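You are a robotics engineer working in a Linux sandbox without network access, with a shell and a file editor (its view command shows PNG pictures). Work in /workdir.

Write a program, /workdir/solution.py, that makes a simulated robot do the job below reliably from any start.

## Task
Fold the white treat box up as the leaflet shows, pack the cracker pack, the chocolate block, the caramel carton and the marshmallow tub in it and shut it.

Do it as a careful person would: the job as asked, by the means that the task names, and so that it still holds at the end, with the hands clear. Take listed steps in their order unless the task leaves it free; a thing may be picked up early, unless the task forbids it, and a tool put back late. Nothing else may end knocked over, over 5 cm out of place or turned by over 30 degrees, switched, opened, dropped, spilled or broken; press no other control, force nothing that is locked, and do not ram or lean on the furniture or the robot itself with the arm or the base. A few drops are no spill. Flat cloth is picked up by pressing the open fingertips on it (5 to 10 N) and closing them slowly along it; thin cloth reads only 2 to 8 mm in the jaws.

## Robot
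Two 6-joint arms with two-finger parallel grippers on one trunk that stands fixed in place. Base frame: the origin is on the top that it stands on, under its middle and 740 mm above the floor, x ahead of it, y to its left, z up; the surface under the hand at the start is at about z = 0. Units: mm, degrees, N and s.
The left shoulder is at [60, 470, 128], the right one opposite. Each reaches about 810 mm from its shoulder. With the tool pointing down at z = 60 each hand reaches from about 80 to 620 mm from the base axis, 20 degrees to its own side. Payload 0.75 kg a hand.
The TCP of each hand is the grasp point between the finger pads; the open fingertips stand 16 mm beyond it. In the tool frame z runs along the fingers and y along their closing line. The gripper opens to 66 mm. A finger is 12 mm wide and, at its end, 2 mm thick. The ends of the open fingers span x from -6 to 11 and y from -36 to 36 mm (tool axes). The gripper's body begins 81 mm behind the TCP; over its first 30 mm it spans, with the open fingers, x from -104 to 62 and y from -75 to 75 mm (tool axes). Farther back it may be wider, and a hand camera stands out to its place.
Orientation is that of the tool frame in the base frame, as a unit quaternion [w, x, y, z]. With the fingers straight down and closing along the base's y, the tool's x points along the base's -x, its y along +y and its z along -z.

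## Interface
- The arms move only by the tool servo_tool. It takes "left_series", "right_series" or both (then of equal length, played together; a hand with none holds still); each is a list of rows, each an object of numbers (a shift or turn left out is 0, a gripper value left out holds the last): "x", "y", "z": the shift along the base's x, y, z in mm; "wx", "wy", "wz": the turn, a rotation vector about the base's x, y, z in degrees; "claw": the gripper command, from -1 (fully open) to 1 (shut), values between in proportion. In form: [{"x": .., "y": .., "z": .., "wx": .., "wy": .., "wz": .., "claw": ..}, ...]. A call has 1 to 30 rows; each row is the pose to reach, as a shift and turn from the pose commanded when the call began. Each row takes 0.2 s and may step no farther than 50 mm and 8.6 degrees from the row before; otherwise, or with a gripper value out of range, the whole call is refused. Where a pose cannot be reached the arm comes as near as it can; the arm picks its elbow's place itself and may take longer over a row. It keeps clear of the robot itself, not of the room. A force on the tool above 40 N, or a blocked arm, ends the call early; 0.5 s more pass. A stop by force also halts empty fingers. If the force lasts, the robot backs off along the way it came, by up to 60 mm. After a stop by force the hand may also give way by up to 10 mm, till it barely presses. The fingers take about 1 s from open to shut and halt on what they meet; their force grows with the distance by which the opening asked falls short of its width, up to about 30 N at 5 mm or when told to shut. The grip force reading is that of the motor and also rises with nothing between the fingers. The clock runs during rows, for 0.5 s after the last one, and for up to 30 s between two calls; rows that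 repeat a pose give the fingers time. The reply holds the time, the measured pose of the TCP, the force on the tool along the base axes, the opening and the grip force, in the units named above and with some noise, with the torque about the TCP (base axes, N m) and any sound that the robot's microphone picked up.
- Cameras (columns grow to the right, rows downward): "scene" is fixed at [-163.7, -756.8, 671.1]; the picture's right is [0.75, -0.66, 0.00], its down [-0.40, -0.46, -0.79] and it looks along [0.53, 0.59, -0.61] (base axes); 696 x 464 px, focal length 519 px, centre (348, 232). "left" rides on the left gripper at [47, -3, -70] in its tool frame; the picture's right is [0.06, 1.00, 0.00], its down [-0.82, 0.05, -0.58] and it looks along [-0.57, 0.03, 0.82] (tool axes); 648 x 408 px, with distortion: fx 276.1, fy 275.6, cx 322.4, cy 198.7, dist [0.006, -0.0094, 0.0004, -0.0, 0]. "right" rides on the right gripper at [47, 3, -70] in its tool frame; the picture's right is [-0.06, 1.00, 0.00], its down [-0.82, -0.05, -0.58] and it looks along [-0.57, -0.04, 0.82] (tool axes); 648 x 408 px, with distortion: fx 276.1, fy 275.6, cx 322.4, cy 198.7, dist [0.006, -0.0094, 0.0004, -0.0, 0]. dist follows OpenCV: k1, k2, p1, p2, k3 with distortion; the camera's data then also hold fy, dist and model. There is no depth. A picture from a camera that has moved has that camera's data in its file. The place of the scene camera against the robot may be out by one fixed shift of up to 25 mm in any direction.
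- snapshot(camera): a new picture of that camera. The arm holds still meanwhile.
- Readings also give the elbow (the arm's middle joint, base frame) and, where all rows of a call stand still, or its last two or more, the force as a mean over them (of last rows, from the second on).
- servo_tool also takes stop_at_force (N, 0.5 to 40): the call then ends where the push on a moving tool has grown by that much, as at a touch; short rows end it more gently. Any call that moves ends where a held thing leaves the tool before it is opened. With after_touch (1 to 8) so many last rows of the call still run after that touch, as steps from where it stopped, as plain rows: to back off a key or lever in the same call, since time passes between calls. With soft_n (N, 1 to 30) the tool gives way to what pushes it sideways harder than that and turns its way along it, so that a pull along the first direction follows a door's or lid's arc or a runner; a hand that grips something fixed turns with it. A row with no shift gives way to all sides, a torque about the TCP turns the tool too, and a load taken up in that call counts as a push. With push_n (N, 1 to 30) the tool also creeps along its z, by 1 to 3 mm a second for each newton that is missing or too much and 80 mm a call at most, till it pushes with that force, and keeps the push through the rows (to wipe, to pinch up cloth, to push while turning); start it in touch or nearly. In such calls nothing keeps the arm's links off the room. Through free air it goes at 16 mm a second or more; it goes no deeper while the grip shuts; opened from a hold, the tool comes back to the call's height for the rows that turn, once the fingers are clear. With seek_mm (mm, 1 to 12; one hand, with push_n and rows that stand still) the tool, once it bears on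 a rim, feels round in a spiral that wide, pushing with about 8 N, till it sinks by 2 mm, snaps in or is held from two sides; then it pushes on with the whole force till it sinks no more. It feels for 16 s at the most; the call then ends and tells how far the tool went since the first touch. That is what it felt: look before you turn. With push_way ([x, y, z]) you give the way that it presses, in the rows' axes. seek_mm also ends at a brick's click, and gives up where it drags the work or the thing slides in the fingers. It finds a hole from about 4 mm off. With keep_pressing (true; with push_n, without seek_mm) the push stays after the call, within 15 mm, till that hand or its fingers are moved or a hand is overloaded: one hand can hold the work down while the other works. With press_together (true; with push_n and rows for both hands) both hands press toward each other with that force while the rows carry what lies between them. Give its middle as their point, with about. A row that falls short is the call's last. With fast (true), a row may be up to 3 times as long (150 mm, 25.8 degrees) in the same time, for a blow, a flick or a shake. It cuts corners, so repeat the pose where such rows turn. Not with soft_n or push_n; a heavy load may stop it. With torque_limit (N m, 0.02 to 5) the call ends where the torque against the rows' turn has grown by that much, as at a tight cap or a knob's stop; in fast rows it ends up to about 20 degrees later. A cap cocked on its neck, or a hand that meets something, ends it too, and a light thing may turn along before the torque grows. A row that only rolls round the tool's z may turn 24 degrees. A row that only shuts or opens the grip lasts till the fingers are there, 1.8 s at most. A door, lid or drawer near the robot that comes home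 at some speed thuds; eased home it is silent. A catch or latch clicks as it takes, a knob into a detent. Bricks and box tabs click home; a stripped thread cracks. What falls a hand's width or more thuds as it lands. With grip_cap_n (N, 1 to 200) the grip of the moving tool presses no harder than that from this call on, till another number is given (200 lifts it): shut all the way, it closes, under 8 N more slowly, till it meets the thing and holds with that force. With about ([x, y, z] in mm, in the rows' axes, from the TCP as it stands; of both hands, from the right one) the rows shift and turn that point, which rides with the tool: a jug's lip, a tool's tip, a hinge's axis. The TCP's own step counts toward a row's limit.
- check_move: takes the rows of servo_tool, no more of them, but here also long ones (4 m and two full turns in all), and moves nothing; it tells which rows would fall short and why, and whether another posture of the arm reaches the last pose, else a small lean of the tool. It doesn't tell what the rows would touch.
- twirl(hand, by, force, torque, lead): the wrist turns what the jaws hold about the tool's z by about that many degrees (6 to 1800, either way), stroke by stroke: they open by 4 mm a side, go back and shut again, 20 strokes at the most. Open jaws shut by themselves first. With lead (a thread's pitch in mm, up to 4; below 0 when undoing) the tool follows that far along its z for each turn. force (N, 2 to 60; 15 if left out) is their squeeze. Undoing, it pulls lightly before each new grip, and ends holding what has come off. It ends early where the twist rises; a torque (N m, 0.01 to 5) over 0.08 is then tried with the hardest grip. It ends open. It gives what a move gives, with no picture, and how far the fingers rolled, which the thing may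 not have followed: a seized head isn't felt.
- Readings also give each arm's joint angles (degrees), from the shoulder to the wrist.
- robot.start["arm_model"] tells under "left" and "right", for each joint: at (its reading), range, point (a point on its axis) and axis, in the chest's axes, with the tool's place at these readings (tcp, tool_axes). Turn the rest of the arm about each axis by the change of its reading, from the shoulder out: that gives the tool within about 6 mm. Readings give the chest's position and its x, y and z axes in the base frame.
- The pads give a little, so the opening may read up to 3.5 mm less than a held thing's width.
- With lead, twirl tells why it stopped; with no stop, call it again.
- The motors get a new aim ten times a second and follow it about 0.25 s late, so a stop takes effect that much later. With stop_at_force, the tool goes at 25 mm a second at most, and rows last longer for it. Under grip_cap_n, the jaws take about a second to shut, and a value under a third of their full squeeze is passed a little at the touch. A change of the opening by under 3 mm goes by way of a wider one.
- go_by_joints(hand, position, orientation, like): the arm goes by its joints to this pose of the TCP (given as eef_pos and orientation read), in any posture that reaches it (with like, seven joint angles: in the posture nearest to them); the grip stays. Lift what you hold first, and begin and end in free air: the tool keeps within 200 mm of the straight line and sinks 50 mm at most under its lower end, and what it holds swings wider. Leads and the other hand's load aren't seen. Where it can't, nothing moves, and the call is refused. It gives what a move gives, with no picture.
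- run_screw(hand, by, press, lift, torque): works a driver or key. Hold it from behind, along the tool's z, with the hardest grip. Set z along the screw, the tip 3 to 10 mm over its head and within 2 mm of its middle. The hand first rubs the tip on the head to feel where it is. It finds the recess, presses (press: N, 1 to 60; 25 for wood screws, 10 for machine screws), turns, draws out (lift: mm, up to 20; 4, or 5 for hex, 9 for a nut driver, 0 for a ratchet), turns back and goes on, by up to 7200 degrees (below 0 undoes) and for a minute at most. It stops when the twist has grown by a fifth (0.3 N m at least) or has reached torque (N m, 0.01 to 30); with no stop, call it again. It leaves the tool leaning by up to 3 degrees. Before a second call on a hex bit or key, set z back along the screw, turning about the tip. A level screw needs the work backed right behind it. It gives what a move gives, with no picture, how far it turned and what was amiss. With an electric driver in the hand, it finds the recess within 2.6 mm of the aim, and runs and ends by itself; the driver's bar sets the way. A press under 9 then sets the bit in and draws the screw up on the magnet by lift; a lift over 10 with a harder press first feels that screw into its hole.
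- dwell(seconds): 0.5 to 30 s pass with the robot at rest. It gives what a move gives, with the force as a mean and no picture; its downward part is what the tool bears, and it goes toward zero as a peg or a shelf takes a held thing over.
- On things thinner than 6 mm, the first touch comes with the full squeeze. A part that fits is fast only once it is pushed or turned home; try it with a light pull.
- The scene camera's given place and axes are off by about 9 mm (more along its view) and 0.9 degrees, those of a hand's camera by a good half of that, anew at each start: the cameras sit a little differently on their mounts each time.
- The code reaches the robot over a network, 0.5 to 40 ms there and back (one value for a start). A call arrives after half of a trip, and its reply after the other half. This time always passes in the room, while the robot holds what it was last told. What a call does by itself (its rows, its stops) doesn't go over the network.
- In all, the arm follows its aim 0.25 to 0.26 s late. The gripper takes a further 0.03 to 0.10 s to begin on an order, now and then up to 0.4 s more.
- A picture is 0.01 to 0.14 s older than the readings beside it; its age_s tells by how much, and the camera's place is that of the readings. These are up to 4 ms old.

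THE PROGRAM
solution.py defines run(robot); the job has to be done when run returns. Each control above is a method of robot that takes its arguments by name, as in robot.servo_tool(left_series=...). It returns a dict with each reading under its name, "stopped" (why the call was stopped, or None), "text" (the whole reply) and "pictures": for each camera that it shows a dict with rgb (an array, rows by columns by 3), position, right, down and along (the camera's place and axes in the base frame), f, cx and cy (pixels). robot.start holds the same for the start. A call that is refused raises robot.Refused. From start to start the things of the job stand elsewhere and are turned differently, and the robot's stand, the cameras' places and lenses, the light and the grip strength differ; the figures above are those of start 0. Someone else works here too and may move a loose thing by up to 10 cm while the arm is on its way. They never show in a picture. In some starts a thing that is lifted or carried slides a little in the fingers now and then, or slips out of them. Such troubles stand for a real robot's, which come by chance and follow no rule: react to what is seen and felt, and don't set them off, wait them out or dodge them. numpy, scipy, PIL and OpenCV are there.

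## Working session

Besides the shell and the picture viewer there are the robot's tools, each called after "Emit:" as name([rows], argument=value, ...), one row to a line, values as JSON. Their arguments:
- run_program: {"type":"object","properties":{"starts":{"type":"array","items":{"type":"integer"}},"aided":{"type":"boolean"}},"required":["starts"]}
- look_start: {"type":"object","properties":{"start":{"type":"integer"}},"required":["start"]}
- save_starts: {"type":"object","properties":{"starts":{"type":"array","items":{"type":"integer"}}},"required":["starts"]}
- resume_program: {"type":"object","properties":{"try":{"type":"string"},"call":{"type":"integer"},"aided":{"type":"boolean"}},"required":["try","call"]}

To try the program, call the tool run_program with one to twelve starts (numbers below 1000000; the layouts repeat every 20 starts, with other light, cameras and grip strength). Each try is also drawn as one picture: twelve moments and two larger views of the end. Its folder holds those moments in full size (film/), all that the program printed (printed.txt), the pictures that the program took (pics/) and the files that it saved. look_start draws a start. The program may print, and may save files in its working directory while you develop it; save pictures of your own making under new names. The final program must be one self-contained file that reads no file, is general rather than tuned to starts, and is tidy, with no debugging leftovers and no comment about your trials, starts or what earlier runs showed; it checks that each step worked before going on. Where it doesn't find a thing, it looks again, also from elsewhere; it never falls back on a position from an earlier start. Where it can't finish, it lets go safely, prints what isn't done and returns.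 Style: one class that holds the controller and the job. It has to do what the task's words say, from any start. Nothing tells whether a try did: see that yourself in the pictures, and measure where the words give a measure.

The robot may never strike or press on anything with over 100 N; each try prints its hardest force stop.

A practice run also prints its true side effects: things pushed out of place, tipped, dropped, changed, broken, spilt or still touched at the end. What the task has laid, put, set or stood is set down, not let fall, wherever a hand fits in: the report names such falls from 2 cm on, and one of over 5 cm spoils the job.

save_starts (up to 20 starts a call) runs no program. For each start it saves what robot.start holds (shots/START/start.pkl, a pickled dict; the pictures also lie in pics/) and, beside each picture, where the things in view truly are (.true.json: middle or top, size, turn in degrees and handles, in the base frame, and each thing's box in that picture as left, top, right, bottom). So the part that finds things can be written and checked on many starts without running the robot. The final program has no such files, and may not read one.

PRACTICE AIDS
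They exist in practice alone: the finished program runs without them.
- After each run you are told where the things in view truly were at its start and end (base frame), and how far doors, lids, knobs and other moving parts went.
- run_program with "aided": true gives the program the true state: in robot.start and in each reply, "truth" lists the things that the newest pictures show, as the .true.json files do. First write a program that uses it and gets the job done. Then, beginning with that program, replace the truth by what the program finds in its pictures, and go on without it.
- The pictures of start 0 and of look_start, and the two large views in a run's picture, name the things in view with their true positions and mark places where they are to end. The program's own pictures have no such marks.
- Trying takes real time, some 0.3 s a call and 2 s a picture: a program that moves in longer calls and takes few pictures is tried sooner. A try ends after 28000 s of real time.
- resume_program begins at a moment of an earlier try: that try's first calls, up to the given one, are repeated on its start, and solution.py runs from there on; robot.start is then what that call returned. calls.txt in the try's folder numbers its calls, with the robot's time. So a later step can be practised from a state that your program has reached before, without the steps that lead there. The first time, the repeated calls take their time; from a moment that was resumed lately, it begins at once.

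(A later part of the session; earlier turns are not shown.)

Emit:
run_program(starts=[303,304,306,308,309,312,313,315,316,317,318,319], aided=true)

```text
start 303: the program ran to its end; ended at 1472 s after 802 calls; force stops 9, the hardest at 43 N; side effects: none; picture: runs/065_start303/film.png
truly, at the start (base frame, mm): white treat box middle [247.0, -321.0, 2.0], turned 168.0 degrees; cracker pack middle [125.0, -3.0, 15.0], turned 34.0 degrees; white treat box inside top [246.0, -323.0, 3.0], turned 168.0 degrees; chocolate block middle [401.0, 74.0, 10.0], turned -84.0 degrees; caramel carton middle [72.0, 103.0, 15.0], turned 107.0 degrees; marshmallow tub middle [228.0, 22.0, 18.0], turned -22.0 degrees; white treat box inner wall middle [282.0, -150.0, 2.0], turned to 0.0 degrees (shut 90.0, open 0.0); white treat box wall top middle [276.0, -176.0, 2.0], turned to -0.0 degrees (shut 90.0, open 0.0); white treat box front wall middle [271.0, -203.0, 2.0], turned to -0.0 degrees (shut 90.0, open 0.0); white treat box right front ear middle [158.0, -178.0, 2.0], turned to -0.0 degrees (shut 90.0, open 0.0); box leaflet middle [530.0, -341.0, 133.0], turned -93.0 degrees; white treat box left front ear middle [384.0, -225.0, 2.0], turned to -0.0 degrees (shut 90.0, open 0.0); white treat box left side middle [360.0, -345.0, 2.0], turned to 0.0 degrees (shut 90.0, open 0.0); white treat box left back ear middle [336.0, -462.0, 2.0], turned to 0.0 degrees (shut 90.0, open 0.0); coconut collar middle [300.0, 290.0, 15.0], turned -90.0 degrees; white treat box back wall middle [222.0, -440.0, 2.0], turned to -0.0 degrees (shut 90.0, open 0.0)
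truly, at the end (base frame, mm): white treat box middle [243.0, -87.0, 2.0], turned 178.0 degrees; cracker pack middle [519.0, 196.0, 15.0], turned 95.0 degrees; white treat box inside top [243.0, -89.0, 3.0], turned 178.0 degrees; chocolate block middle [590.0, 352.0, 10.0], turned -24.0 degrees; caramel carton middle [517.0, 304.0, 15.0], turned 108.0 degrees; marshmallow tub middle [50.0, 275.0, 18.0], turned -21.0 degrees; white treat box wall top middle [247.0, 6.0, 51.0], turned to 70.3 degrees (shut 90.0, open 0.0); white treat box inner wall middle [247.0, 2.0, 28.0], turned to 106.7 degrees (shut 90.0, open 0.0); white treat box front wall middle [247.0, 10.0, 26.0], turned to 89.6 degrees (shut 90.0, open 0.0); white treat box left front ear middle [310.0, 4.0, 26.0], turned to 89.6 degrees (shut 90.0, open 0.0); white treat box right front ear middle [184.0, 9.0, 26.0], turned to 89.6 degrees (shut 90.0, open 0.0); white treat box left side middle [335.0, -91.0, 26.0], turned to 88.4 degrees (shut 90.0, open 0.0); white treat box right side middle [151.0, -83.0, 26.0], turned to 88.4 degrees (shut 90.0, open 0.0); white treat box back wall middle [238.0, -208.0, 2.0], turned to -0.0 degrees (shut 90.0, open 0.0); white treat box lid middle [233.0, -323.0, 2.0], turned to 0.0 degrees (shut 90.0, open 0.0); white treat box left back ear middle [337.0, -210.0, 25.0], turned to -15.6 degrees (shut 90.0, open 0.0)
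truly, parts that move: white treat box inner wall turns from 90 (shut) to 0 (open) degrees: 0 at the start, 0 to 108.7 on the way, 106.7 at the end; white treat box wall top turns from 90 (shut) to 0 (open) degrees: -0 at the start, -0.1 to 98 on the way, 70.3 at the end; white treat box front wall turns from 90 (shut) to 0 (open) degrees: -0 at the start, -0.2 to 101.2 on the way, 89.6 at the end; white treat box right front ear turns from 90 (shut) to 0 (open) degrees: -0 at the start, -38.4 to 172 on the way, 89.6 at the end; white treat box left front ear turns from 90 (shut) to 0 (open) degrees: -0 at the start, -38.5 to 170.2 on the way, 89.6 at the end; white treat box left side turns from 90 (shut) to 0 (open) degrees: 0 at the start, 0 to 151.8 on the way, 88.4 at the end; white treat box left back ear turns from 90 (shut) to 0 (open) degrees: 0 at the start, -38.7 to 0.3 on the way, -15.6 at the end; white treat box back wall turns from 90 (shut) to 0 (open) degrees: -0 at the start, -0.1 to 0.4 on the way, -0 at the end

start 304: the program ran to its end; ended at 1576 s after 842 calls; force stops 4, the hardest at 40 N; side effects: none; picture: runs/065_start304/film.png
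truly, at the start (base frame, mm): white treat box middle [192.0, -269.0, 2.0], turned 177.0 degrees; cracker pack middle [263.0, 56.0, 15.0], turned -35.0 degrees; white treat box inside top [192.0, -271.0, 3.0], turned 177.0 degrees; chocolate block middle [392.0, -145.0, 10.0], turned -94.0 degrees; caramel carton middle [376.0, 75.0, 15.0], turned -71.0 degrees; marshmallow tub middle [463.0, 136.0, 18.0], turned 96.0 degrees; white treat box left back ear middle [301.0, -395.0, 2.0], turned to 0.0 degrees (shut 90.0, open 0.0); white treat box left front ear middle [314.0, -153.0, 2.0], turned to -0.0 degrees (shut 90.0, open 0.0); white treat box left lid wing middle [285.0, -514.0, 2.0], turned to 0.0 degrees (shut 90.0, open 0.0); white treat box inner wall middle [201.0, -95.0, 2.0], turned to 0.0 degrees (shut 90.0, open 0.0); white treat box wall top middle [200.0, -121.0, 2.0], turned to -0.0 degrees (shut 90.0, open 0.0); box leaflet middle [595.0, -262.0, 133.0], turned -92.0 degrees; white treat box left side middle [307.0, -275.0, 2.0], turned to 0.0 degrees (shut 90.0, open 0.0); white treat box front wall middle [198.0, -149.0, 2.0], turned to -0.0 degrees (shut 90.0, open 0.0); white treat box back wall middle [186.0, -390.0, 2.0], turned to -0.0 degrees (shut 90.0, open 0.0); coconut collar middle [350.0, 290.0, 15.0], turned -90.0 degrees
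truly, at the end (base frame, mm): white treat box middle [250.0, -85.0, 2.0], turned 178.0 degrees; cracker pack middle [103.0, 217.0, 15.0], turned -35.0 degrees; white treat box inside top [250.0, -86.0, 3.0], turned 178.0 degrees; chocolate block middle [115.0, 302.0, 10.0], turned -93.0 degrees; caramel carton middle [19.0, 264.0, 15.0], turned -72.0 degrees; marshmallow tub middle [572.0, 255.0, 18.0], turned 97.0 degrees; white treat box wall top middle [255.0, 32.0, 45.0], turned to 96.4 degrees (shut 90.0, open 0.0); white treat box inner wall middle [254.0, 18.0, 25.0], turned to 84.7 degrees (shut 90.0, open 0.0); white treat box front wall middle [254.0, 24.0, 23.0], turned to 61.0 degrees (shut 90.0, open 0.0); white treat box left front ear middle [329.0, -6.0, 34.0], turned to 113.8 degrees (shut 90.0, open 0.0); white treat box right front ear middle [177.0, 0.0, 34.0], turned to 112.2 degrees (shut 90.0, open 0.0); white treat box back wall middle [245.0, -205.0, 2.0], turned to 0.1 degrees (shut 90.0, open 0.0); white treat box left side middle [350.0, -89.0, 24.0], turned to 68.4 degrees (shut 90.0, open 0.0); white treat box right side middle [149.0, -81.0, 24.0], turned to 66.3 degrees (shut 90.0, open 0.0); white treat box left back ear middle [350.0, -209.0, 22.0], turned to -10.0 degrees (shut 90.0, open 0.0); white treat box right back ear middle [141.0, -200.0, 22.0], turned to -8.5 degrees (shut 90.0, open 0.0)
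truly, parts that move: white treat box left back ear turns from 90 (shut) to 0 (open) degrees: 0 at the start, -33.8 to 0.2 on the way, -10 at the end; white treat box left front ear turns from 90 (shut) to 0 (open) degrees: -0 at the start, -33.6 to 172 on the way, 113.8 at the end; white treat box left lid wing turns from 90 (shut) to 0 (open) degrees: 0 at the start, 0 to 0.3 on the way, 0.2 at the end; white treat box inner wall turns from 90 (shut) to 0 (open) degrees: 0 at the start, 0 to 106.1 on the way, 84.7 at the end; white treat box wall top turns from 90 (shut) to 0 (open) degrees: -0 at the start, -0.1 to 133.9 on the way, 96.4 at the end; white treat box left side turns from 90 (shut) to 0 (open) degrees: 0 at the start, 0 to 150.3 on the way, 68.4 at the end; white treat box front wall turns from 90 (shut) to 0 (open) degrees: -0 at the start, -0.2 to 109.6 on the way, 61 at the end; white treat box back wall turns from 90 (shut) to 0 (open) degrees: -0 at the start, -0.1 to 0.3 on the way, 0.1 at the end

start 306: the program ran to its end; ended at 1527 s after 827 calls; force stops 7, the hardest at 40 N; side effects: none; picture: runs/065_start306/film.png
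truly, at the start (base frame, mm): white treat box middle [268.0, -225.0, 2.0], turned 159.0 degrees; cracker pack middle [148.0, 14.0, 15.0], turned 56.0 degrees; white treat box inside top [267.0, -227.0, 3.0], turned 159.0 degrees; chocolate block middle [424.0, 17.0, 10.0], turned -103.0 degrees; caramel carton middle [378.0, 173.0, 15.0], turned 74.0 degrees; marshmallow tub middle [520.0, 128.0, 18.0], turned 55.0 degrees; white treat box inner wall middle [331.0, -62.0, 2.0], turned to 0.0 degrees (shut 90.0, open 0.0); white treat box front wall middle [312.0, -113.0, 2.0], turned to -0.0 degrees (shut 90.0, open 0.0); white treat box wall top middle [322.0, -87.0, 2.0], turned to -0.0 degrees (shut 90.0, open 0.0); white treat box left side middle [375.0, -267.0, 2.0], turned to 0.0 degrees (shut 90.0, open 0.0); white treat box left front ear middle [420.0, -153.0, 2.0], turned to -0.0 degrees (shut 90.0, open 0.0); white treat box right side middle [160.0, -183.0, 2.0], turned to 0.0 degrees (shut 90.0, open 0.0); white treat box right front ear middle [205.0, -69.0, 2.0], turned to -0.0 degrees (shut 90.0, open 0.0); white treat box back wall middle [224.0, -338.0, 2.0], turned to -0.0 degrees (shut 90.0, open 0.0); white treat box left back ear middle [331.0, -379.0, 2.0], turned to 0.0 degrees (shut 90.0, open 0.0); coconut collar middle [350.0, 340.0, 15.0], turned -90.0 degrees
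truly, at the end (base frame, mm): white treat box middle [257.0, -76.0, 2.0], turned 180.0 degrees; cracker pack middle [104.0, 218.0, 15.0], turned 56.0 degrees; white treat box inside top [257.0, -78.0, 3.0], turned 180.0 degrees; chocolate block middle [575.0, 354.0, 10.0], turned -73.0 degrees; caramel carton middle [576.0, 257.0, 15.0], turned -47.0 degrees; marshmallow tub middle [520.0, 128.0, 18.0], turned 55.0 degrees; white treat box inner wall middle [258.0, 40.0, 73.0], turned to 16.0 degrees (shut 90.0, open 0.0); white treat box wall top middle [258.0, 45.0, 47.0], turned to 25.7 degrees (shut 90.0, open 0.0); white treat box back wall middle [256.0, -197.0, 2.0], turned to -0.0 degrees (shut 90.0, open 0.0); white treat box front wall middle [258.0, 33.0, 23.0], turned to 60.5 degrees (shut 90.0, open 0.0); white treat box right front ear middle [187.0, 17.0, 33.0], turned to 92.6 degrees (shut 90.0, open 0.0); white treat box left front ear middle [329.0, 15.0, 33.0], turned to 92.8 degrees (shut 90.0, open 0.0); white treat box lid middle [255.0, -312.0, 2.0], turned to 0.0 degrees (shut 90.0, open 0.0); white treat box right side middle [158.0, -75.0, 25.0], turned to 73.2 degrees (shut 90.0, open 0.0); white treat box left side middle [356.0, -77.0, 25.0], turned to 72.4 degrees (shut 90.0, open 0.0); white treat box right back ear middle [153.0, -195.0, 23.0], turned to -9.2 degrees (shut 90.0, open 0.0)
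truly, parts that move: white treat box inner wall turns from 90 (shut) to 0 (open) degrees: 0 at the start, 0 to 31 on the way, 16 at the end; white treat box front wall turns from 90 (shut) to 0 (open) degrees: -0 at the start, -0.2 to 108.5 on the way, 60.5 at the end; white treat box wall top turns from 90 (shut) to 0 (open) degrees: -0 at the start, -0.1 to 51.5 on the way, 25.7 at the end; white treat box left side turns from 90 (shut) to 0 (open) degrees: 0 at the start, 0 to 150.8 on the way, 72.4 at the end; white treat box left front ear turns from 90 (shut) to 0 (open) degrees: -0 at the start, -34.2 to 172 on the way, 92.8 at the end; white treat box right side turns from 90 (shut) to 0 (open) degrees: 0 at the start, 0 to 149.1 on the way, 73.2 at the end; white treat box right front ear turns from 90 (shut) to 0 (open) degrees: -0 at the start, -27.7 to 169 on the way, 92.6 at the end; white treat box back wall turns from 90 (shut) to 0 (open) degrees: -0 at the start, -0.1 to 0.3 on the way, -0 at the end

start 308: the program ran to its end; ended at 1513 s after 816 calls; force stops 6, the hardest at 40 N; side effects: none; picture: runs/065_start308/film.png
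truly, at the start (base frame, mm): white treat box middle [236.0, -295.0, 2.0], turned 151.0 degrees; cracker pack middle [85.0, -80.0, 15.0], turned -73.0 degrees; white treat box inside top [235.0, -296.0, 3.0], turned 151.0 degrees; chocolate block middle [109.0, 115.0, 10.0], turned -125.0 degrees; caramel carton middle [377.0, 129.0, 15.0], turned -163.0 degrees; marshmallow tub middle [244.0, 28.0, 18.0], turned -115.0 degrees; white treat box inner wall middle [321.0, -142.0, 2.0], turned to 0.0 degrees (shut 90.0, open 0.0); white treat box right front ear middle [195.0, -132.0, 2.0], turned to -0.0 degrees (shut 90.0, open 0.0); white treat box wall top middle [308.0, -165.0, 2.0], turned to -0.0 degrees (shut 90.0, open 0.0); white treat box front wall middle [295.0, -189.0, 2.0], turned to -0.0 degrees (shut 90.0, open 0.0); white treat box left side middle [337.0, -351.0, 2.0], turned to 0.0 degrees (shut 90.0, open 0.0); box leaflet middle [546.0, -262.0, 133.0], turned -90.0 degrees; white treat box left front ear middle [397.0, -244.0, 2.0], turned to -0.0 degrees (shut 90.0, open 0.0); white treat box left back ear middle [279.0, -456.0, 2.0], turned to 0.0 degrees (shut 90.0, open 0.0); white treat box back wall middle [178.0, -400.0, 2.0], turned to -0.0 degrees (shut 90.0, open 0.0); coconut collar middle [300.0, 290.0, 15.0], turned -90.0 degrees
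truly, at the end (base frame, mm): white treat box middle [256.0, -108.0, 2.0], turned -179.0 degrees; cracker pack middle [516.0, 176.0, 15.0], turned -103.0 degrees; white treat box inside top [256.0, -110.0, 3.0], turned -179.0 degrees; caramel carton middle [518.0, 272.0, 15.0], turned -162.0 degrees; marshmallow tub middle [48.0, 277.0, 18.0], turned -117.0 degrees; white treat box inner wall middle [253.0, 15.0, 74.0], turned to 24.2 degrees (shut 90.0, open 0.0); white treat box wall top middle [253.0, 13.0, 47.0], turned to 1.5 degrees (shut 90.0, open 0.0); white treat box front wall middle [254.0, 0.0, 23.0], turned to 61.8 degrees (shut 90.0, open 0.0); white treat box right front ear middle [180.0, -17.0, 35.0], turned to 91.0 degrees (shut 90.0, open 0.0); white treat box left front ear middle [327.0, -15.0, 34.0], turned to 93.3 degrees (shut 90.0, open 0.0); white treat box left side middle [356.0, -106.0, 24.0], turned to 69.3 degrees (shut 90.0, open 0.0); white treat box right side middle [155.0, -111.0, 24.0], turned to 66.9 degrees (shut 90.0, open 0.0); white treat box back wall middle [259.0, -229.0, 2.0], turned to 0.0 degrees (shut 90.0, open 0.0); white treat box right back ear middle [155.0, -231.0, 22.0], turned to -9.4 degrees (shut 90.0, open 0.0); white treat box lid middle [262.0, -344.0, 2.0], turned to -0.0 degrees (shut 90.0, open 0.0); white treat box left lid wing middle [368.0, -345.0, 2.0], turned to 0.2 degrees (shut 90.0, open 0.0)
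truly, parts that move: white treat box inner wall turns from 90 (shut) to 0 (open) degrees: 0 at the start, 0 to 54.5 on the way, 24.2 at the end; white treat box right front ear turns from 90 (shut) to 0 (open) degrees: -0 at the start, -30.3 to 172 on the way, 91 at the end; white treat box wall top turns from 90 (shut) to 0 (open) degrees: -0 at the start, -0.2 to 14.8 on the way, 1.5 at the end; white treat box front wall turns from 90 (shut) to 0 (open) degrees: -0 at the start, -0.2 to 108.2 on the way, 61.8 at the end; white treat box left side turns from 90 (shut) to 0 (open) degrees: 0 at the start, 0 to 152.3 on the way, 69.3 at the end; white treat box left front ear turns from 90 (shut) to 0 (open) degrees: -0 at the start, -41 to 172 on the way, 93.3 at the end; white treat box left back ear turns from 90 (shut) to 0 (open) degrees: 0 at the start, -41.3 to 0.2 on the way, -12.6 at the end; white treat box back wall turns from 90 (shut) to 0 (open) degrees: -0 at the start, -0.1 to 0.2 on the way, 0 at the end

start 309: the program ran to its end; ended at 2389 s after 1372 calls; force stops 8, the hardest at 59 N; side effects: none; picture: runs/065_start309/film.png
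truly, at the start (base frame, mm): white treat box middle [224.0, -224.0, 2.0], turned -171.0 degrees; cracker pack middle [206.0, 66.0, 15.0], turned -91.0 degrees; white treat box inside top [224.0, -226.0, 3.0], turned -171.0 degrees; chocolate block middle [360.0, -8.0, 10.0], turned 139.0 degrees; caramel carton middle [190.0, 169.0, 15.0], turned -56.0 degrees; marshmallow tub middle [458.0, 34.0, 18.0], turned -50.0 degrees; white treat box left front ear middle [318.0, -85.0, 2.0], turned to -0.0 degrees (shut 90.0, open 0.0); white treat box left side middle [338.0, -206.0, 2.0], turned to 0.0 degrees (shut 90.0, open 0.0); white treat box left back ear middle [357.0, -324.0, 2.0], turned to 0.0 degrees (shut 90.0, open 0.0); white treat box inner wall middle [196.0, -51.0, 2.0], turned to 0.0 degrees (shut 90.0, open 0.0); box leaflet middle [539.0, -232.0, 133.0], turned -88.0 degrees; white treat box wall top middle [200.0, -78.0, 2.0], turned to -0.0 degrees (shut 90.0, open 0.0); white treat box back wall middle [243.0, -343.0, 2.0], turned to -0.0 degrees (shut 90.0, open 0.0); white treat box front wall middle [204.0, -105.0, 2.0], turned to -0.0 degrees (shut 90.0, open 0.0); white treat box left lid wing middle [366.0, -444.0, 2.0], turned to 0.0 degrees (shut 90.0, open 0.0); coconut collar middle [300.0, 290.0, 15.0], turned -90.0 degrees
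truly, at the end (base frame, mm): white treat box middle [300.0, 79.0, 2.0], turned -180.0 degrees; cracker pack middle [278.0, 45.0, 18.0], turned 0.0 degrees; chocolate block middle [602.0, 337.0, 10.0], turned 139.0 degrees; caramel carton middle [517.0, 288.0, 15.0], turned -26.0 degrees; marshmallow tub middle [340.0, 41.0, 21.0], turned -5.0 degrees; white treat box right side middle [208.0, 79.0, 26.0], turned to 90.0 degrees (shut 90.0, open 0.0); white treat box right back ear middle [236.0, -14.0, 25.0], turned to 91.4 degrees (shut 90.0, open 0.0); white treat box back wall middle [301.0, -40.0, 11.0], turned to 22.3 degrees (shut 90.0, open 0.0); white treat box left back ear middle [365.0, -13.0, 26.0], turned to 91.4 degrees (shut 90.0, open 0.0); white treat box wall top middle [299.0, 173.0, 50.0], turned to 89.1 degrees (shut 90.0, open 0.0); white treat box inner wall middle [299.0, 169.0, 26.0], turned to 90.0 degrees (shut 90.0, open 0.0); white treat box right front ear middle [237.0, 172.0, 26.0], turned to 89.6 degrees (shut 90.0, open 0.0); white treat box left side middle [392.0, 80.0, 26.0], turned to 89.1 degrees (shut 90.0, open 0.0); white treat box front wall middle [299.0, 176.0, 26.0], turned to 89.4 degrees (shut 90.0, open 0.0); white treat box lid flap middle [302.0, -238.0, 101.0], turned to 58.9 degrees (shut 90.0, open 0.0); white treat box left front ear middle [362.0, 173.0, 26.0], turned to 89.6 degrees (shut 90.0, open 0.0)
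truly, parts that move: white treat box left front ear turns from 90 (shut) to 0 (open) degrees: -0 at the start, -23.8 to 172 on the way, 89.6 at the end; white treat box left side turns from 90 (shut) to 0 (open) degrees: 0 at the start, 0 to 147.6 on the way, 89.1 at the end; white treat box left back ear turns from 90 (shut) to 0 (open) degrees: 0 at the start, -23.9 to 171.8 on the way, 91.4 at the end; white treat box inner wall turns from 90 (shut) to 0 (open) degrees: 0 at the start, 0 to 108.9 on the way, 90 at the end; white treat box wall top turns from 90 (shut) to 0 (open) degrees: -0 at the start, -0.1 to 98.2 on the way, 89.1 at the end; white treat box back wall turns from 90 (shut) to 0 (open) degrees: -0 at the start, -0.4 to 82.1 on the way, 22.3 at the end; white treat box front wall turns from 90 (shut) to 0 (open) degrees: -0 at the start, -0.2 to 96.4 on the way, 89.4 at the end; white treat box left lid wing turns from 90 (shut) to 0 (open) degrees: 0 at the start, 0 to 172 on the way, 93.7 at the end

start 312: the program ran to its end; ended at 2609 s after 1420 calls; force stops 9, the hardest at 54 N; side effects: none; picture: runs/065_start312/film.png
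truly, at the start (base frame, mm): white treat box middle [225.0, -224.0, 2.0], turned -165.0 degrees; cracker pack middle [167.0, 80.0, 15.0], turned -93.0 degrees; white treat box inside top [225.0, -226.0, 3.0], turned -165.0 degrees; chocolate block middle [296.0, 109.0, 10.0], turned -66.0 degrees; caramel carton middle [191.0, 282.0, 15.0], turned 44.0 degrees; marshmallow tub middle [420.0, 209.0, 18.0], turned -48.0 degrees; white treat box left side middle [336.0, -194.0, 2.0], turned to 0.0 degrees (shut 90.0, open 0.0); white treat box left front ear middle [304.0, -76.0, 2.0], turned to -0.0 degrees (shut 90.0, open 0.0); white treat box front wall middle [193.0, -108.0, 2.0], turned to -0.0 degrees (shut 90.0, open 0.0); box leaflet middle [542.0, -151.0, 133.0], turned -92.0 degrees; white treat box wall top middle [186.0, -82.0, 2.0], turned to -0.0 degrees (shut 90.0, open 0.0); white treat box inner wall middle [179.0, -56.0, 2.0], turned to 0.0 degrees (shut 90.0, open 0.0); white treat box left back ear middle [368.0, -310.0, 2.0], turned to 0.0 degrees (shut 90.0, open 0.0); white treat box back wall middle [257.0, -341.0, 2.0], turned to -0.0 degrees (shut 90.0, open 0.0); white treat box right side middle [113.0, -255.0, 2.0], turned to 0.0 degrees (shut 90.0, open 0.0); white treat box right front ear middle [81.0, -137.0, 2.0], turned to -0.0 degrees (shut 90.0, open 0.0)
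truly, at the end (base frame, mm): white treat box middle [311.0, 58.0, 2.0], turned -179.0 degrees; white treat box lid flap middle [309.0, 142.0, 68.0], turned to 87.9 degrees (shut 90.0, open 0.0); white treat box wall top middle [309.0, 151.0, 49.0], turned to 94.9 degrees (shut 90.0, open 0.0); white treat box back wall middle [313.0, -41.0, 26.0], turned to 86.3 degrees (shut 90.0, open 0.0); white treat box front wall middle [309.0, 154.0, 26.0], turned to 89.4 degrees (shut 90.0, open 0.0); white treat box lid middle [311.0, 48.0, 68.0], turned to 81.7 degrees (shut 90.0, open 0.0); white treat box right lid wing middle [224.0, 53.0, 51.0], turned to 89.2 degrees (shut 90.0, open 0.0); white treat box left lid wing middle [397.0, 56.0, 51.0], turned to 93.7 degrees (shut 90.0, open 0.0); white treat box right side middle [219.0, 56.0, 26.0], turned to 89.7 degrees (shut 90.0, open 0.0); white treat box left side middle [403.0, 59.0, 26.0], turned to 89.7 degrees (shut 90.0, open 0.0); box leaflet middle [542.0, -151.0, 133.0], turned -92.0 degrees; coconut collar middle [300.0, 390.0, 15.0], turned -90.0 degrees; palm crown middle [180.0, 390.0, 13.0], turned -90.0 degrees; top shoot middle [410.0, 427.0, 29.0], turned -90.0 degrees; small coconut middle [410.0, 479.0, 21.0], turned -90.0 degrees; large trunk ring middle [325.0, 495.0, 8.0], turned -90.0 degrees
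truly, parts that move: white treat box left side turns from 90 (shut) to 0 (open) degrees: 0 at the start, 0 to 151.3 on the way, 89.7 at the end; white treat box left front ear turns from 90 (shut) to 0 (open) degrees: -0 at the start, -36.7 to 172 on the way, 89.6 at the end; white treat box front wall turns from 90 (shut) to 0 (open) degrees: -0 at the start, -0.2 to 107.9 on the way, 89.4 at the end; white treat box wall top turns from 90 (shut) to 0 (open) degrees: -0 at the start, -0.1 to 97.2 on the way, 94.9 at the end; white treat box inner wall turns from 90 (shut) to 0 (open) degrees: 0 at the start, 0 to 109 on the way, 84.4 at the end; white treat box left back ear turns from 90 (shut) to 0 (open) degrees: 0 at the start, -36.8 to 172 on the way, 91.4 at the end; white treat box back wall turns from 90 (shut) to 0 (open) degrees: -0 at the start, -0.5 to 90.6 on the way, 86.3 at the end; white treat box right side turns from 90 (shut) to 0 (open) degrees: 0 at the start, 0 to 149.7 on the way, 89.7 at the end

start 313: the program ran to its end; ended at 1556 s after 848 calls; force stops 7, the hardest at 47 N; side effects: none; picture: runs/065_start313/film.png
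truly, at the start (base frame, mm): white treat box middle [212.0, -245.0, 2.0], turned 144.0 degrees; cracker pack middle [200.0, 189.0, 15.0], turned 137.0 degrees; white treat box inside top [211.0, -247.0, 3.0], turned 144.0 degrees; chocolate block middle [56.0, 149.0, 10.0], turned 86.0 degrees; caramel carton middle [145.0, 29.0, 15.0], turned -91.0 degrees; marshmallow tub middle [336.0, 42.0, 18.0], turned -37.0 degrees; white treat box left front ear middle [378.0, -215.0, 2.0], turned to -0.0 degrees (shut 90.0, open 0.0); box leaflet middle [536.0, -223.0, 133.0], turned -86.0 degrees; white treat box left side middle [305.0, -314.0, 2.0], turned to 0.0 degrees (shut 90.0, open 0.0); white treat box front wall middle [284.0, -148.0, 2.0], turned to -0.0 degrees (shut 90.0, open 0.0); white treat box inner wall middle [316.0, -104.0, 2.0], turned to 0.0 degrees (shut 90.0, open 0.0); white treat box wall top middle [300.0, -126.0, 2.0], turned to -0.0 degrees (shut 90.0, open 0.0); white treat box right front ear middle [191.0, -78.0, 2.0], turned to -0.0 degrees (shut 90.0, open 0.0); white treat box left back ear middle [234.0, -410.0, 2.0], turned to 0.0 degrees (shut 90.0, open 0.0); white treat box back wall middle [141.0, -343.0, 2.0], turned to -0.0 degrees (shut 90.0, open 0.0); white treat box right side middle [119.0, -177.0, 2.0], turned to 0.0 degrees (shut 90.0, open 0.0)
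truly, at the end (base frame, mm): white treat box middle [254.0, -86.0, 2.0], turned 180.0 degrees; cracker pack middle [50.0, 278.0, 15.0], turned 136.0 degrees; white treat box inside top [254.0, -88.0, 3.0], turned 180.0 degrees; chocolate block middle [56.0, 149.0, 10.0], turned 86.0 degrees; caramel carton middle [518.0, 311.0, 15.0], turned -92.0 degrees; marshmallow tub middle [519.0, 204.0, 18.0], turned 83.0 degrees; white treat box inner wall middle [255.0, 2.0, 79.0], turned to 14.8 degrees (shut 90.0, open 0.0); white treat box wall top middle [255.0, 9.0, 53.0], turned to 1.2 degrees (shut 90.0, open 0.0); white treat box front wall middle [255.0, 10.0, 26.0], turned to 91.8 degrees (shut 90.0, open 0.0); white treat box left front ear middle [362.0, 32.0, 26.0], turned to 31.5 degrees (shut 90.0, open 0.0); white treat box right front ear middle [148.0, 33.0, 26.0], turned to 32.2 degrees (shut 90.0, open 0.0); white treat box back wall middle [254.0, -207.0, 2.0], turned to -0.1 degrees (shut 90.0, open 0.0); white treat box left side middle [368.0, -86.0, 12.0], turned to 25.1 degrees (shut 90.0, open 0.0); white treat box right side middle [141.0, -85.0, 12.0], turned to 24.5 degrees (shut 90.0, open 0.0); white treat box left back ear middle [367.0, -207.0, 11.0], turned to -1.9 degrees (shut 90.0, open 0.0); white treat box right back ear middle [140.0, -205.0, 11.0], turned to -1.9 degrees (shut 90.0, open 0.0)
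truly, parts that move: white treat box left front ear turns from 90 (shut) to 0 (open) degrees: -0 at the start, -34 to 172 on the way, 31.5 at the end; white treat box left side turns from 90 (shut) to 0 (open) degrees: 0 at the start, 0 to 150.6 on the way, 25.1 at the end; white treat box front wall turns from 90 (shut) to 0 (open) degrees: -0 at the start, -0.2 to 140.1 on the way, 91.8 at the end; white treat box inner wall turns from 90 (shut) to 0 (open) degrees: 0 at the start, 0 to 28.8 on the way, 14.8 at the end; white treat box wall top turns from 90 (shut) to 0 (open) degrees: -0 at the start, -0.2 to 14.6 on the way, 1.2 at the end; white treat box right front ear turns from 90 (shut) to 0 (open) degrees: -0 at the start, -26.8 to 168 on the way, 32.2 at the end; white treat box left back ear turns from 90 (shut) to 0 (open) degrees: 0 at the start, -34.2 to 0.2 on the way, -1.9 at the end; white treat box back wall turns from 90 (shut) to 0 (open) degrees: -0 at the start, -0.4 to 0.3 on the way, -0.1 at the end

start 315: the program ran to its end; ended at 2301 s after 1291 calls; force stops 2, the hardest at 40 N; side effects: none; picture: runs/065_start315/film.png
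truly, at the start (base frame, mm): white treat box middle [232.0, -231.0, 2.0], turned 179.0 degrees; cracker pack middle [308.0, 24.0, 15.0], turned 85.0 degrees; white treat box inside top [232.0, -233.0, 3.0], turned 179.0 degrees; chocolate block middle [168.0, 202.0, 10.0], turned 101.0 degrees; caramel carton middle [430.0, 247.0, 15.0], turned -117.0 degrees; marshmallow tub middle [356.0, 130.0, 18.0], turned 36.0 degrees; white treat box left side middle [347.0, -233.0, 2.0], turned to 0.0 degrees (shut 90.0, open 0.0); white treat box left front ear middle [350.0, -111.0, 2.0], turned to -0.0 degrees (shut 90.0, open 0.0); box leaflet middle [583.0, -272.0, 133.0], turned -91.0 degrees; white treat box front wall middle [234.0, -110.0, 2.0], turned to -0.0 degrees (shut 90.0, open 0.0); white treat box left back ear middle [345.0, -354.0, 2.0], turned to 0.0 degrees (shut 90.0, open 0.0); white treat box wall top middle [235.0, -83.0, 2.0], turned to -0.0 degrees (shut 90.0, open 0.0); white treat box inner wall middle [235.0, -56.0, 2.0], turned to 0.0 degrees (shut 90.0, open 0.0); white treat box back wall middle [229.0, -352.0, 2.0], turned to -0.0 degrees (shut 90.0, open 0.0); white treat box right side middle [116.0, -229.0, 2.0], turned to 0.0 degrees (shut 90.0, open 0.0); coconut collar middle [350.0, 340.0, 15.0], turned -90.0 degrees
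truly, at the end (base frame, mm): white treat box inside top [296.0, 78.0, 3.0], turned 180.0 degrees; palm crown middle [230.0, 340.0, 13.0], turned -90.0 degrees; white treat box wall top middle [296.0, 173.0, 50.0], turned to 89.4 degrees (shut 90.0, open 0.0); coconut collar middle [350.0, 340.0, 15.0], turned -90.0 degrees; small trunk ring middle [210.0, 445.0, 8.0], turned -90.0 degrees; medium trunk ring middle [290.0, 445.0, 8.0], turned -90.0 degrees; white treat box front wall middle [296.0, 176.0, 26.0], turned to 89.4 degrees (shut 90.0, open 0.0); white treat box inner wall middle [296.0, 169.0, 26.0], turned to 89.8 degrees (shut 90.0, open 0.0); white treat box lid flap middle [296.0, 165.0, 23.0], turned to 85.9 degrees (shut 90.0, open 0.0); large trunk ring middle [375.0, 445.0, 8.0], turned -90.0 degrees; top shoot middle [460.0, 377.0, 29.0], turned -90.0 degrees; small trunk ring middle [210.0, 530.0, 8.0], turned -90.0 degrees; medium trunk ring middle [290.0, 530.0, 8.0], turned -90.0 degrees; small coconut middle [460.0, 429.0, 21.0], turned -90.0 degrees; white treat box lid middle [296.0, 73.0, 46.0], turned to 94.0 degrees (shut 90.0, open 0.0); white treat box right side middle [204.0, 79.0, 26.0], turned to 89.6 degrees (shut 90.0, open 0.0)
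truly, parts that move: white treat box left side turns from 90 (shut) to 0 (open) degrees: 0 at the start, 0 to 148.5 on the way, 89.5 at the end; white treat box left front ear turns from 90 (shut) to 0 (open) degrees: -0 at the start, -27.9 to 172 on the way, 89.6 at the end; white treat box front wall turns from 90 (shut) to 0 (open) degrees: -0 at the start, -0.2 to 91.9 on the way, 89.4 at the end; white treat box left back ear turns from 90 (shut) to 0 (open) degrees: 0 at the start, -28 to 169.6 on the way, 92.2 at the end; white treat box wall top turns from 90 (shut) to 0 (open) degrees: -0 at the start, -0.1 to 97.5 on the way, 89.4 at the end; white treat box inner wall turns from 90 (shut) to 0 (open) degrees: 0 at the start, 0 to 109 on the way, 89.8 at the end; white treat box back wall turns from 90 (shut) to 0 (open) degrees: -0 at the start, -0.3 to 90.6 on the way, 88.1 at the end; white treat box right side turns from 90 (shut) to 0 (open) degrees: 0 at the start, 0 to 150.7 on the way, 89.6 at the end

start 316: the program ran to its end; ended at 2375 s after 1318 calls; force stops 1, the hardest at 40 N; side effects: none; picture: runs/065_start316/film.png
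truly, at the start (base frame, mm): white treat box middle [215.0, -195.0, 2.0], turned 151.0 degrees; cracker pack middle [108.0, 135.0, 15.0], turned 0.0 degrees; white treat box inside top [214.0, -197.0, 3.0], turned 151.0 degrees; chocolate block middle [365.0, 54.0, 10.0], turned -85.0 degrees; caramel carton middle [306.0, 185.0, 15.0], turned -73.0 degrees; marshmallow tub middle [407.0, 207.0, 18.0], turned -146.0 degrees; box leaflet middle [537.0, -152.0, 133.0], turned -89.0 degrees; white treat box left front ear middle [375.0, -144.0, 2.0], turned to -0.0 degrees (shut 90.0, open 0.0); white treat box left side middle [316.0, -251.0, 2.0], turned to 0.0 degrees (shut 90.0, open 0.0); white treat box front wall middle [274.0, -89.0, 2.0], turned to -0.0 degrees (shut 90.0, open 0.0); white treat box wall top middle [287.0, -65.0, 2.0], turned to -0.0 degrees (shut 90.0, open 0.0); white treat box inner wall middle [300.0, -42.0, 2.0], turned to 0.0 degrees (shut 90.0, open 0.0); white treat box left back ear middle [258.0, -356.0, 2.0], turned to 0.0 degrees (shut 90.0, open 0.0); white treat box right front ear middle [173.0, -32.0, 2.0], turned to -0.0 degrees (shut 90.0, open 0.0); white treat box back wall middle [156.0, -301.0, 2.0], turned to -0.0 degrees (shut 90.0, open 0.0); coconut collar middle [300.0, 390.0, 15.0], turned -90.0 degrees
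truly, at the end (base frame, mm): white treat box inside top [300.0, 80.0, 3.0], turned -178.0 degrees; coconut collar middle [300.0, 390.0, 15.0], turned -90.0 degrees; palm crown middle [180.0, 390.0, 13.0], turned -90.0 degrees; white treat box wall top middle [298.0, 175.0, 49.0], turned to 92.4 degrees (shut 90.0, open 0.0); white treat box front wall middle [298.0, 179.0, 26.0], turned to 89.4 degrees (shut 90.0, open 0.0); white treat box inner wall middle [298.0, 171.0, 26.0], turned to 86.8 degrees (shut 90.0, open 0.0); white treat box lid flap middle [298.0, 167.0, 23.0], turned to 85.2 degrees (shut 90.0, open 0.0); top shoot middle [410.0, 427.0, 29.0], turned -90.0 degrees; medium trunk ring middle [240.0, 495.0, 8.0], turned -90.0 degrees; large trunk ring middle [325.0, 495.0, 8.0], turned -90.0 degrees; small trunk ring middle [160.0, 495.0, 8.0], turned -90.0 degrees; small coconut middle [410.0, 479.0, 21.0], turned -90.0 degrees; white treat box lid middle [301.0, 75.0, 46.0], turned to 94.5 degrees (shut 90.0, open 0.0); coconut holder middle [410.0, 505.0, 7.0], turned -90.0 degrees; white treat box right side middle [209.0, 79.0, 26.0], turned to 89.6 degrees (shut 90.0, open 0.0); white treat box right lid wing middle [213.0, 75.0, 27.0], turned to 89.5 degrees (shut 90.0, open 0.0)
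truly, parts that move: white treat box left front ear turns from 90 (shut) to 0 (open) degrees: -0 at the start, -57.5 to 172 on the way, 89.6 at the end; white treat box left side turns from 90 (shut) to 0 (open) degrees: 0 at the start, 0 to 153.8 on the way, 89.6 at the end; white treat box front wall turns from 90 (shut) to 0 (open) degrees: -0 at the start, -0.2 to 91.5 on the way, 89.4 at the end; white treat box wall top turns from 90 (shut) to 0 (open) degrees: -0 at the start, -0.2 to 95.5 on the way, 92.4 at the end; white treat box inner wall turns from 90 (shut) to 0 (open) degrees: 0 at the start, 0 to 109.3 on the way, 86.8 at the end; white treat box left back ear turns from 90 (shut) to 0 (open) degrees: 0 at the start, -57.9 to 172 on the way, 91.3 at the end; white treat box right front ear turns from 90 (shut) to 0 (open) degrees: -0 at the start, -35.5 to 172 on the way, 89.6 at the end; white treat box back wall turns from 90 (shut) to 0 (open) degrees: -0 at the start, -0.3 to 90.6 on the way, 87.5 at the end

start 317: the program ran to its end; ended at 2429 s after 1345 calls; force stops 1, the hardest at 40 N; side effects: none; picture: runs/065_start317/film.png
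truly, at the start (base frame, mm): white treat box middle [292.0, -249.0, 2.0], turned 163.0 degrees; cracker pack middle [421.0, 2.0, 15.0], turned -83.0 degrees; white treat box inside top [292.0, -251.0, 3.0], turned 163.0 degrees; chocolate block middle [429.0, 137.0, 10.0], turned 55.0 degrees; caramel carton middle [225.0, 62.0, 15.0], turned 75.0 degrees; marshmallow tub middle [310.0, 90.0, 18.0], turned 168.0 degrees; white treat box inner wall middle [344.0, -82.0, 2.0], turned to 0.0 degrees (shut 90.0, open 0.0); white treat box front wall middle [328.0, -133.0, 2.0], turned to -0.0 degrees (shut 90.0, open 0.0); white treat box wall top middle [336.0, -107.0, 2.0], turned to -0.0 degrees (shut 90.0, open 0.0); coconut collar middle [350.0, 290.0, 15.0], turned -90.0 degrees; white treat box right front ear middle [218.0, -98.0, 2.0], turned to -0.0 degrees (shut 90.0, open 0.0); white treat box left front ear middle [439.0, -166.0, 2.0], turned to -0.0 degrees (shut 90.0, open 0.0); white treat box right side middle [182.0, -215.0, 2.0], turned to 0.0 degrees (shut 90.0, open 0.0); white treat box left side middle [403.0, -283.0, 2.0], turned to 0.0 degrees (shut 90.0, open 0.0); palm crown middle [230.0, 290.0, 13.0], turned -90.0 degrees; box leaflet middle [581.0, -240.0, 133.0], turned -90.0 degrees
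truly, at the end (base frame, mm): white treat box middle [305.0, 47.0, 2.0], turned -176.0 degrees; palm crown middle [230.0, 290.0, 13.0], turned -90.0 degrees; small trunk ring middle [210.0, 395.0, 8.0], turned -90.0 degrees; medium trunk ring middle [290.0, 395.0, 8.0], turned -90.0 degrees; white treat box inner wall middle [295.0, 181.0, 46.0], turned to 51.5 degrees (shut 90.0, open 0.0); coconut collar middle [350.0, 290.0, 15.0], turned -90.0 degrees; white treat box wall top middle [295.0, 190.0, 21.0], turned to 43.4 degrees (shut 90.0, open 0.0); large trunk ring middle [375.0, 395.0, 8.0], turned -90.0 degrees; small trunk ring middle [210.0, 480.0, 8.0], turned -90.0 degrees; medium trunk ring middle [290.0, 480.0, 8.0], turned -90.0 degrees; white treat box right front ear middle [236.0, 140.0, 26.0], turned to 81.7 degrees (shut 90.0, open 0.0); white treat box front wall middle [297.0, 166.0, 10.0], turned to 20.2 degrees (shut 90.0, open 0.0); white treat box lid flap middle [299.0, 136.0, 24.0], turned to 75.9 degrees (shut 90.0, open 0.0); large trunk ring middle [375.0, 480.0, 8.0], turned -90.0 degrees; top shoot middle [460.0, 327.0, 29.0], turned -90.0 degrees; white treat box left front ear middle [361.0, 148.0, 26.0], turned to 81.7 degrees (shut 90.0, open 0.0)
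truly, parts that move: white treat box inner wall turns from 90 (shut) to 0 (open) degrees: 0 at the start, 0 to 110 on the way, 51.5 at the end; white treat box front wall turns from 90 (shut) to 0 (open) degrees: -0 at the start, -0.2 to 91.7 on the way, 20.2 at the end; white treat box wall top turns from 90 (shut) to 0 (open) degrees: -0 at the start, -0.2 to 96.9 on the way, 43.4 at the end; white treat box right front ear turns from 90 (shut) to 0 (open) degrees: -0 at the start, -36.4 to 172 on the way, 81.7 at the end; white treat box left front ear turns from 90 (shut) to 0 (open) degrees: -0 at the start, -26.4 to 172 on the way, 81.7 at the end; white treat box right side turns from 90 (shut) to 0 (open) degrees: 0 at the start, 0 to 151.1 on the way, 89.5 at the end; white treat box left side turns from 90 (shut) to 0 (open) degrees: 0 at the start, 0 to 148.3 on the way, 89.5 at the end; white treat box back wall turns from 90 (shut) to 0 (open) degrees: -0 at the start, -0.4 to 91 on the way, 88.5 at the end

start 318: the program ran to its end; ended at 2320 s after 1297 calls; force stops 4, the hardest at 40 N; side effects: none; picture: runs/065_start318/film.png
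truly, at the start (base frame, mm): white treat box middle [244.0, -148.0, 2.0], turned 160.0 degrees; cracker pack middle [233.0, 145.0, 15.0], turned 146.0 degrees; white treat box inside top [244.0, -150.0, 3.0], turned 160.0 degrees; chocolate block middle [481.0, 228.0, 10.0], turned -14.0 degrees; caramel carton middle [353.0, 100.0, 15.0], turned 72.0 degrees; marshmallow tub middle [111.0, 139.0, 18.0], turned 57.0 degrees; white treat box left front ear middle [394.0, -72.0, 2.0], turned to -0.0 degrees (shut 90.0, open 0.0); white treat box front wall middle [285.0, -34.0, 2.0], turned to -0.0 degrees (shut 90.0, open 0.0); white treat box wall top middle [294.0, -9.0, 2.0], turned to -0.0 degrees (shut 90.0, open 0.0); white treat box left side middle [353.0, -187.0, 2.0], turned to 0.0 degrees (shut 90.0, open 0.0); white treat box inner wall middle [303.0, 17.0, 2.0], turned to 0.0 degrees (shut 90.0, open 0.0); box leaflet middle [593.0, -103.0, 133.0], turned -88.0 degrees; white treat box right front ear middle [177.0, 6.0, 2.0], turned to -0.0 degrees (shut 90.0, open 0.0); white treat box right side middle [135.0, -109.0, 2.0], turned to 0.0 degrees (shut 90.0, open 0.0); white treat box left back ear middle [313.0, -300.0, 2.0], turned to 0.0 degrees (shut 90.0, open 0.0); white treat box back wall middle [204.0, -262.0, 2.0], turned to -0.0 degrees (shut 90.0, open 0.0)
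truly, at the end (base frame, mm): white treat box inside top [297.0, 75.0, 3.0], turned 180.0 degrees; white treat box wall top middle [297.0, 170.0, 50.0], turned to 86.5 degrees (shut 90.0, open 0.0); palm crown middle [230.0, 440.0, 13.0], turned -90.0 degrees; white treat box front wall middle [297.0, 173.0, 26.0], turned to 89.4 degrees (shut 90.0, open 0.0); white treat box inner wall middle [297.0, 166.0, 26.0], turned to 92.7 degrees (shut 90.0, open 0.0); coconut collar middle [350.0, 440.0, 15.0], turned -90.0 degrees; white treat box lid flap middle [297.0, 162.0, 23.0], turned to 85.2 degrees (shut 90.0, open 0.0); small trunk ring middle [210.0, 545.0, 8.0], turned -90.0 degrees; medium trunk ring middle [290.0, 545.0, 8.0], turned -90.0 degrees; white treat box lid middle [297.0, 69.0, 46.0], turned to 94.5 degrees (shut 90.0, open 0.0); white treat box right side middle [205.0, 77.0, 26.0], turned to 89.6 degrees (shut 90.0, open 0.0); top shoot middle [460.0, 477.0, 29.0], turned -90.0 degrees; white treat box right lid wing middle [210.0, 72.0, 27.0], turned to 89.4 degrees (shut 90.0, open 0.0); large trunk ring middle [375.0, 545.0, 8.0], turned -90.0 degrees; white treat box left lid wing middle [383.0, 72.0, 27.0], turned to 93.9 degrees (shut 90.0, open 0.0); white treat box left side middle [389.0, 76.0, 26.0], turned to 89.6 degrees (shut 90.0, open 0.0)
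truly, parts that move: white treat box left front ear turns from 90 (shut) to 0 (open) degrees: -0 at the start, -34 to 172 on the way, 89.6 at the end; white treat box front wall turns from 90 (shut) to 0 (open) degrees: -0 at the start, -0.2 to 118.2 on the way, 89.4 at the end; white treat box wall top turns from 90 (shut) to 0 (open) degrees: -0 at the start, -0.1 to 97.7 on the way, 86.5 at the end; white treat box left side turns from 90 (shut) to 0 (open) degrees: 0 at the start, 0 to 150.6 on the way, 89.6 at the end; white treat box inner wall turns from 90 (shut) to 0 (open) degrees: 0 at the start, 0 to 108.6 on the way, 92.7 at the end; white treat box right front ear turns from 90 (shut) to 0 (open) degrees: -0 at the start, -30 to 172 on the way, 89.6 at the end; white treat box right side turns from 90 (shut) to 0 (open) degrees: 0 at the start, 0 to 149.8 on the way, 89.6 at the end; white treat box left back ear turns from 90 (shut) to 0 (open) degrees: 0 at the start, -34.2 to 172 on the way, 89.6 at the end

start 319: the program ran to its end; ended at 1522 s after 819 calls; force stops 7, the hardest at 40 N; side effects: none; picture: runs/065_start319/film.png
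truly, at the start (base frame, mm): white treat box middle [228.0, -153.0, 2.0], turned 150.0 degrees; cracker pack middle [142.0, 115.0, 15.0], turned -90.0 degrees; white treat box inside top [227.0, -155.0, 3.0], turned 150.0 degrees; chocolate block middle [312.0, 176.0, 10.0], turned 168.0 degrees; caramel carton middle [506.0, 138.0, 15.0], turned 88.0 degrees; marshmallow tub middle [371.0, 49.0, 18.0], turned 84.0 degrees; white treat box front wall middle [288.0, -49.0, 2.0], turned to -0.0 degrees (shut 90.0, open 0.0); white treat box wall top middle [302.0, -25.0, 2.0], turned to -0.0 degrees (shut 90.0, open 0.0); white treat box inner wall middle [315.0, -2.0, 2.0], turned to 0.0 degrees (shut 90.0, open 0.0); white treat box left side middle [328.0, -211.0, 2.0], turned to 0.0 degrees (shut 90.0, open 0.0); white treat box left front ear middle [389.0, -105.0, 2.0], turned to -0.0 degrees (shut 90.0, open 0.0); white treat box right side middle [127.0, -95.0, 2.0], turned to 0.0 degrees (shut 90.0, open 0.0); white treat box right front ear middle [189.0, 11.0, 2.0], turned to -0.0 degrees (shut 90.0, open 0.0); white treat box back wall middle [167.0, -258.0, 2.0], turned to -0.0 degrees (shut 90.0, open 0.0); white treat box left back ear middle [267.0, -315.0, 2.0], turned to 0.0 degrees (shut 90.0, open 0.0); white treat box right back ear middle [67.0, -199.0, 2.0], turned to 0.0 degrees (shut 90.0, open 0.0)
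truly, at the end (base frame, mm): white treat box middle [250.0, -93.0, 2.0], turned 178.0 degrees; cracker pack middle [99.0, 218.0, 15.0], turned -91.0 degrees; white treat box inside top [250.0, -95.0, 3.0], turned 178.0 degrees; chocolate block middle [229.0, 255.0, 10.0], turned 168.0 degrees; caramel carton middle [506.0, 138.0, 15.0], turned 88.0 degrees; marshmallow tub middle [423.0, 229.0, 18.0], turned -6.0 degrees; white treat box inner wall middle [254.0, 23.0, 75.0], turned to 17.5 degrees (shut 90.0, open 0.0); white treat box wall top middle [254.0, 25.0, 48.0], turned to 15.4 degrees (shut 90.0, open 0.0); white treat box front wall middle [253.0, 14.0, 23.0], turned to 64.2 degrees (shut 90.0, open 0.0); white treat box right front ear middle [179.0, 2.0, 35.0], turned to 91.4 degrees (shut 90.0, open 0.0); white treat box left front ear middle [327.0, -3.0, 35.0], turned to 91.1 degrees (shut 90.0, open 0.0); white treat box left side middle [351.0, -96.0, 24.0], turned to 67.1 degrees (shut 90.0, open 0.0); white treat box right side middle [149.0, -90.0, 24.0], turned to 67.4 degrees (shut 90.0, open 0.0); white treat box back wall middle [246.0, -214.0, 2.0], turned to 0.0 degrees (shut 90.0, open 0.0); white treat box left back ear middle [351.0, -216.0, 22.0], turned to -8.7 degrees (shut 90.0, open 0.0); white treat box right back ear middle [142.0, -210.0, 22.0], turned to -7.9 degrees (shut 90.0, open 0.0)
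truly, parts that move: white treat box front wall turns from 90 (shut) to 0 (open) degrees: -0 at the start, -0.2 to 111.3 on the way, 64.2 at the end; white treat box wall top turns from 90 (shut) to 0 (open) degrees: -0 at the start, -0.3 to 21.4 on the way, 15.4 at the end; white treat box inner wall turns from 90 (shut) to 0 (open) degrees: 0 at the start, -0.5 to 32.6 on the way, 17.5 at the end; white treat box left side turns from 90 (shut) to 0 (open) degrees: 0 at the start, 0 to 150.3 on the way, 67.1 at the end; white treat box left front ear turns from 90 (shut) to 0 (open) degrees: -0 at the start, -32.2 to 172 on the way, 91.1 at the end; white treat box right side turns from 90 (shut) to 0 (open) degrees: 0 at the start, 0 to 149.5 on the way, 67.4 at the end; white treat box right front ear turns from 90 (shut) to 0 (open) degrees: -0 at the start, -29.2 to 172 on the way, 91.4 at the end; white treat box back wall turns from 90 (shut) to 0 (open) degrees: -0 at the start, -0.1 to 0.3 on the way, 0 at the end
```

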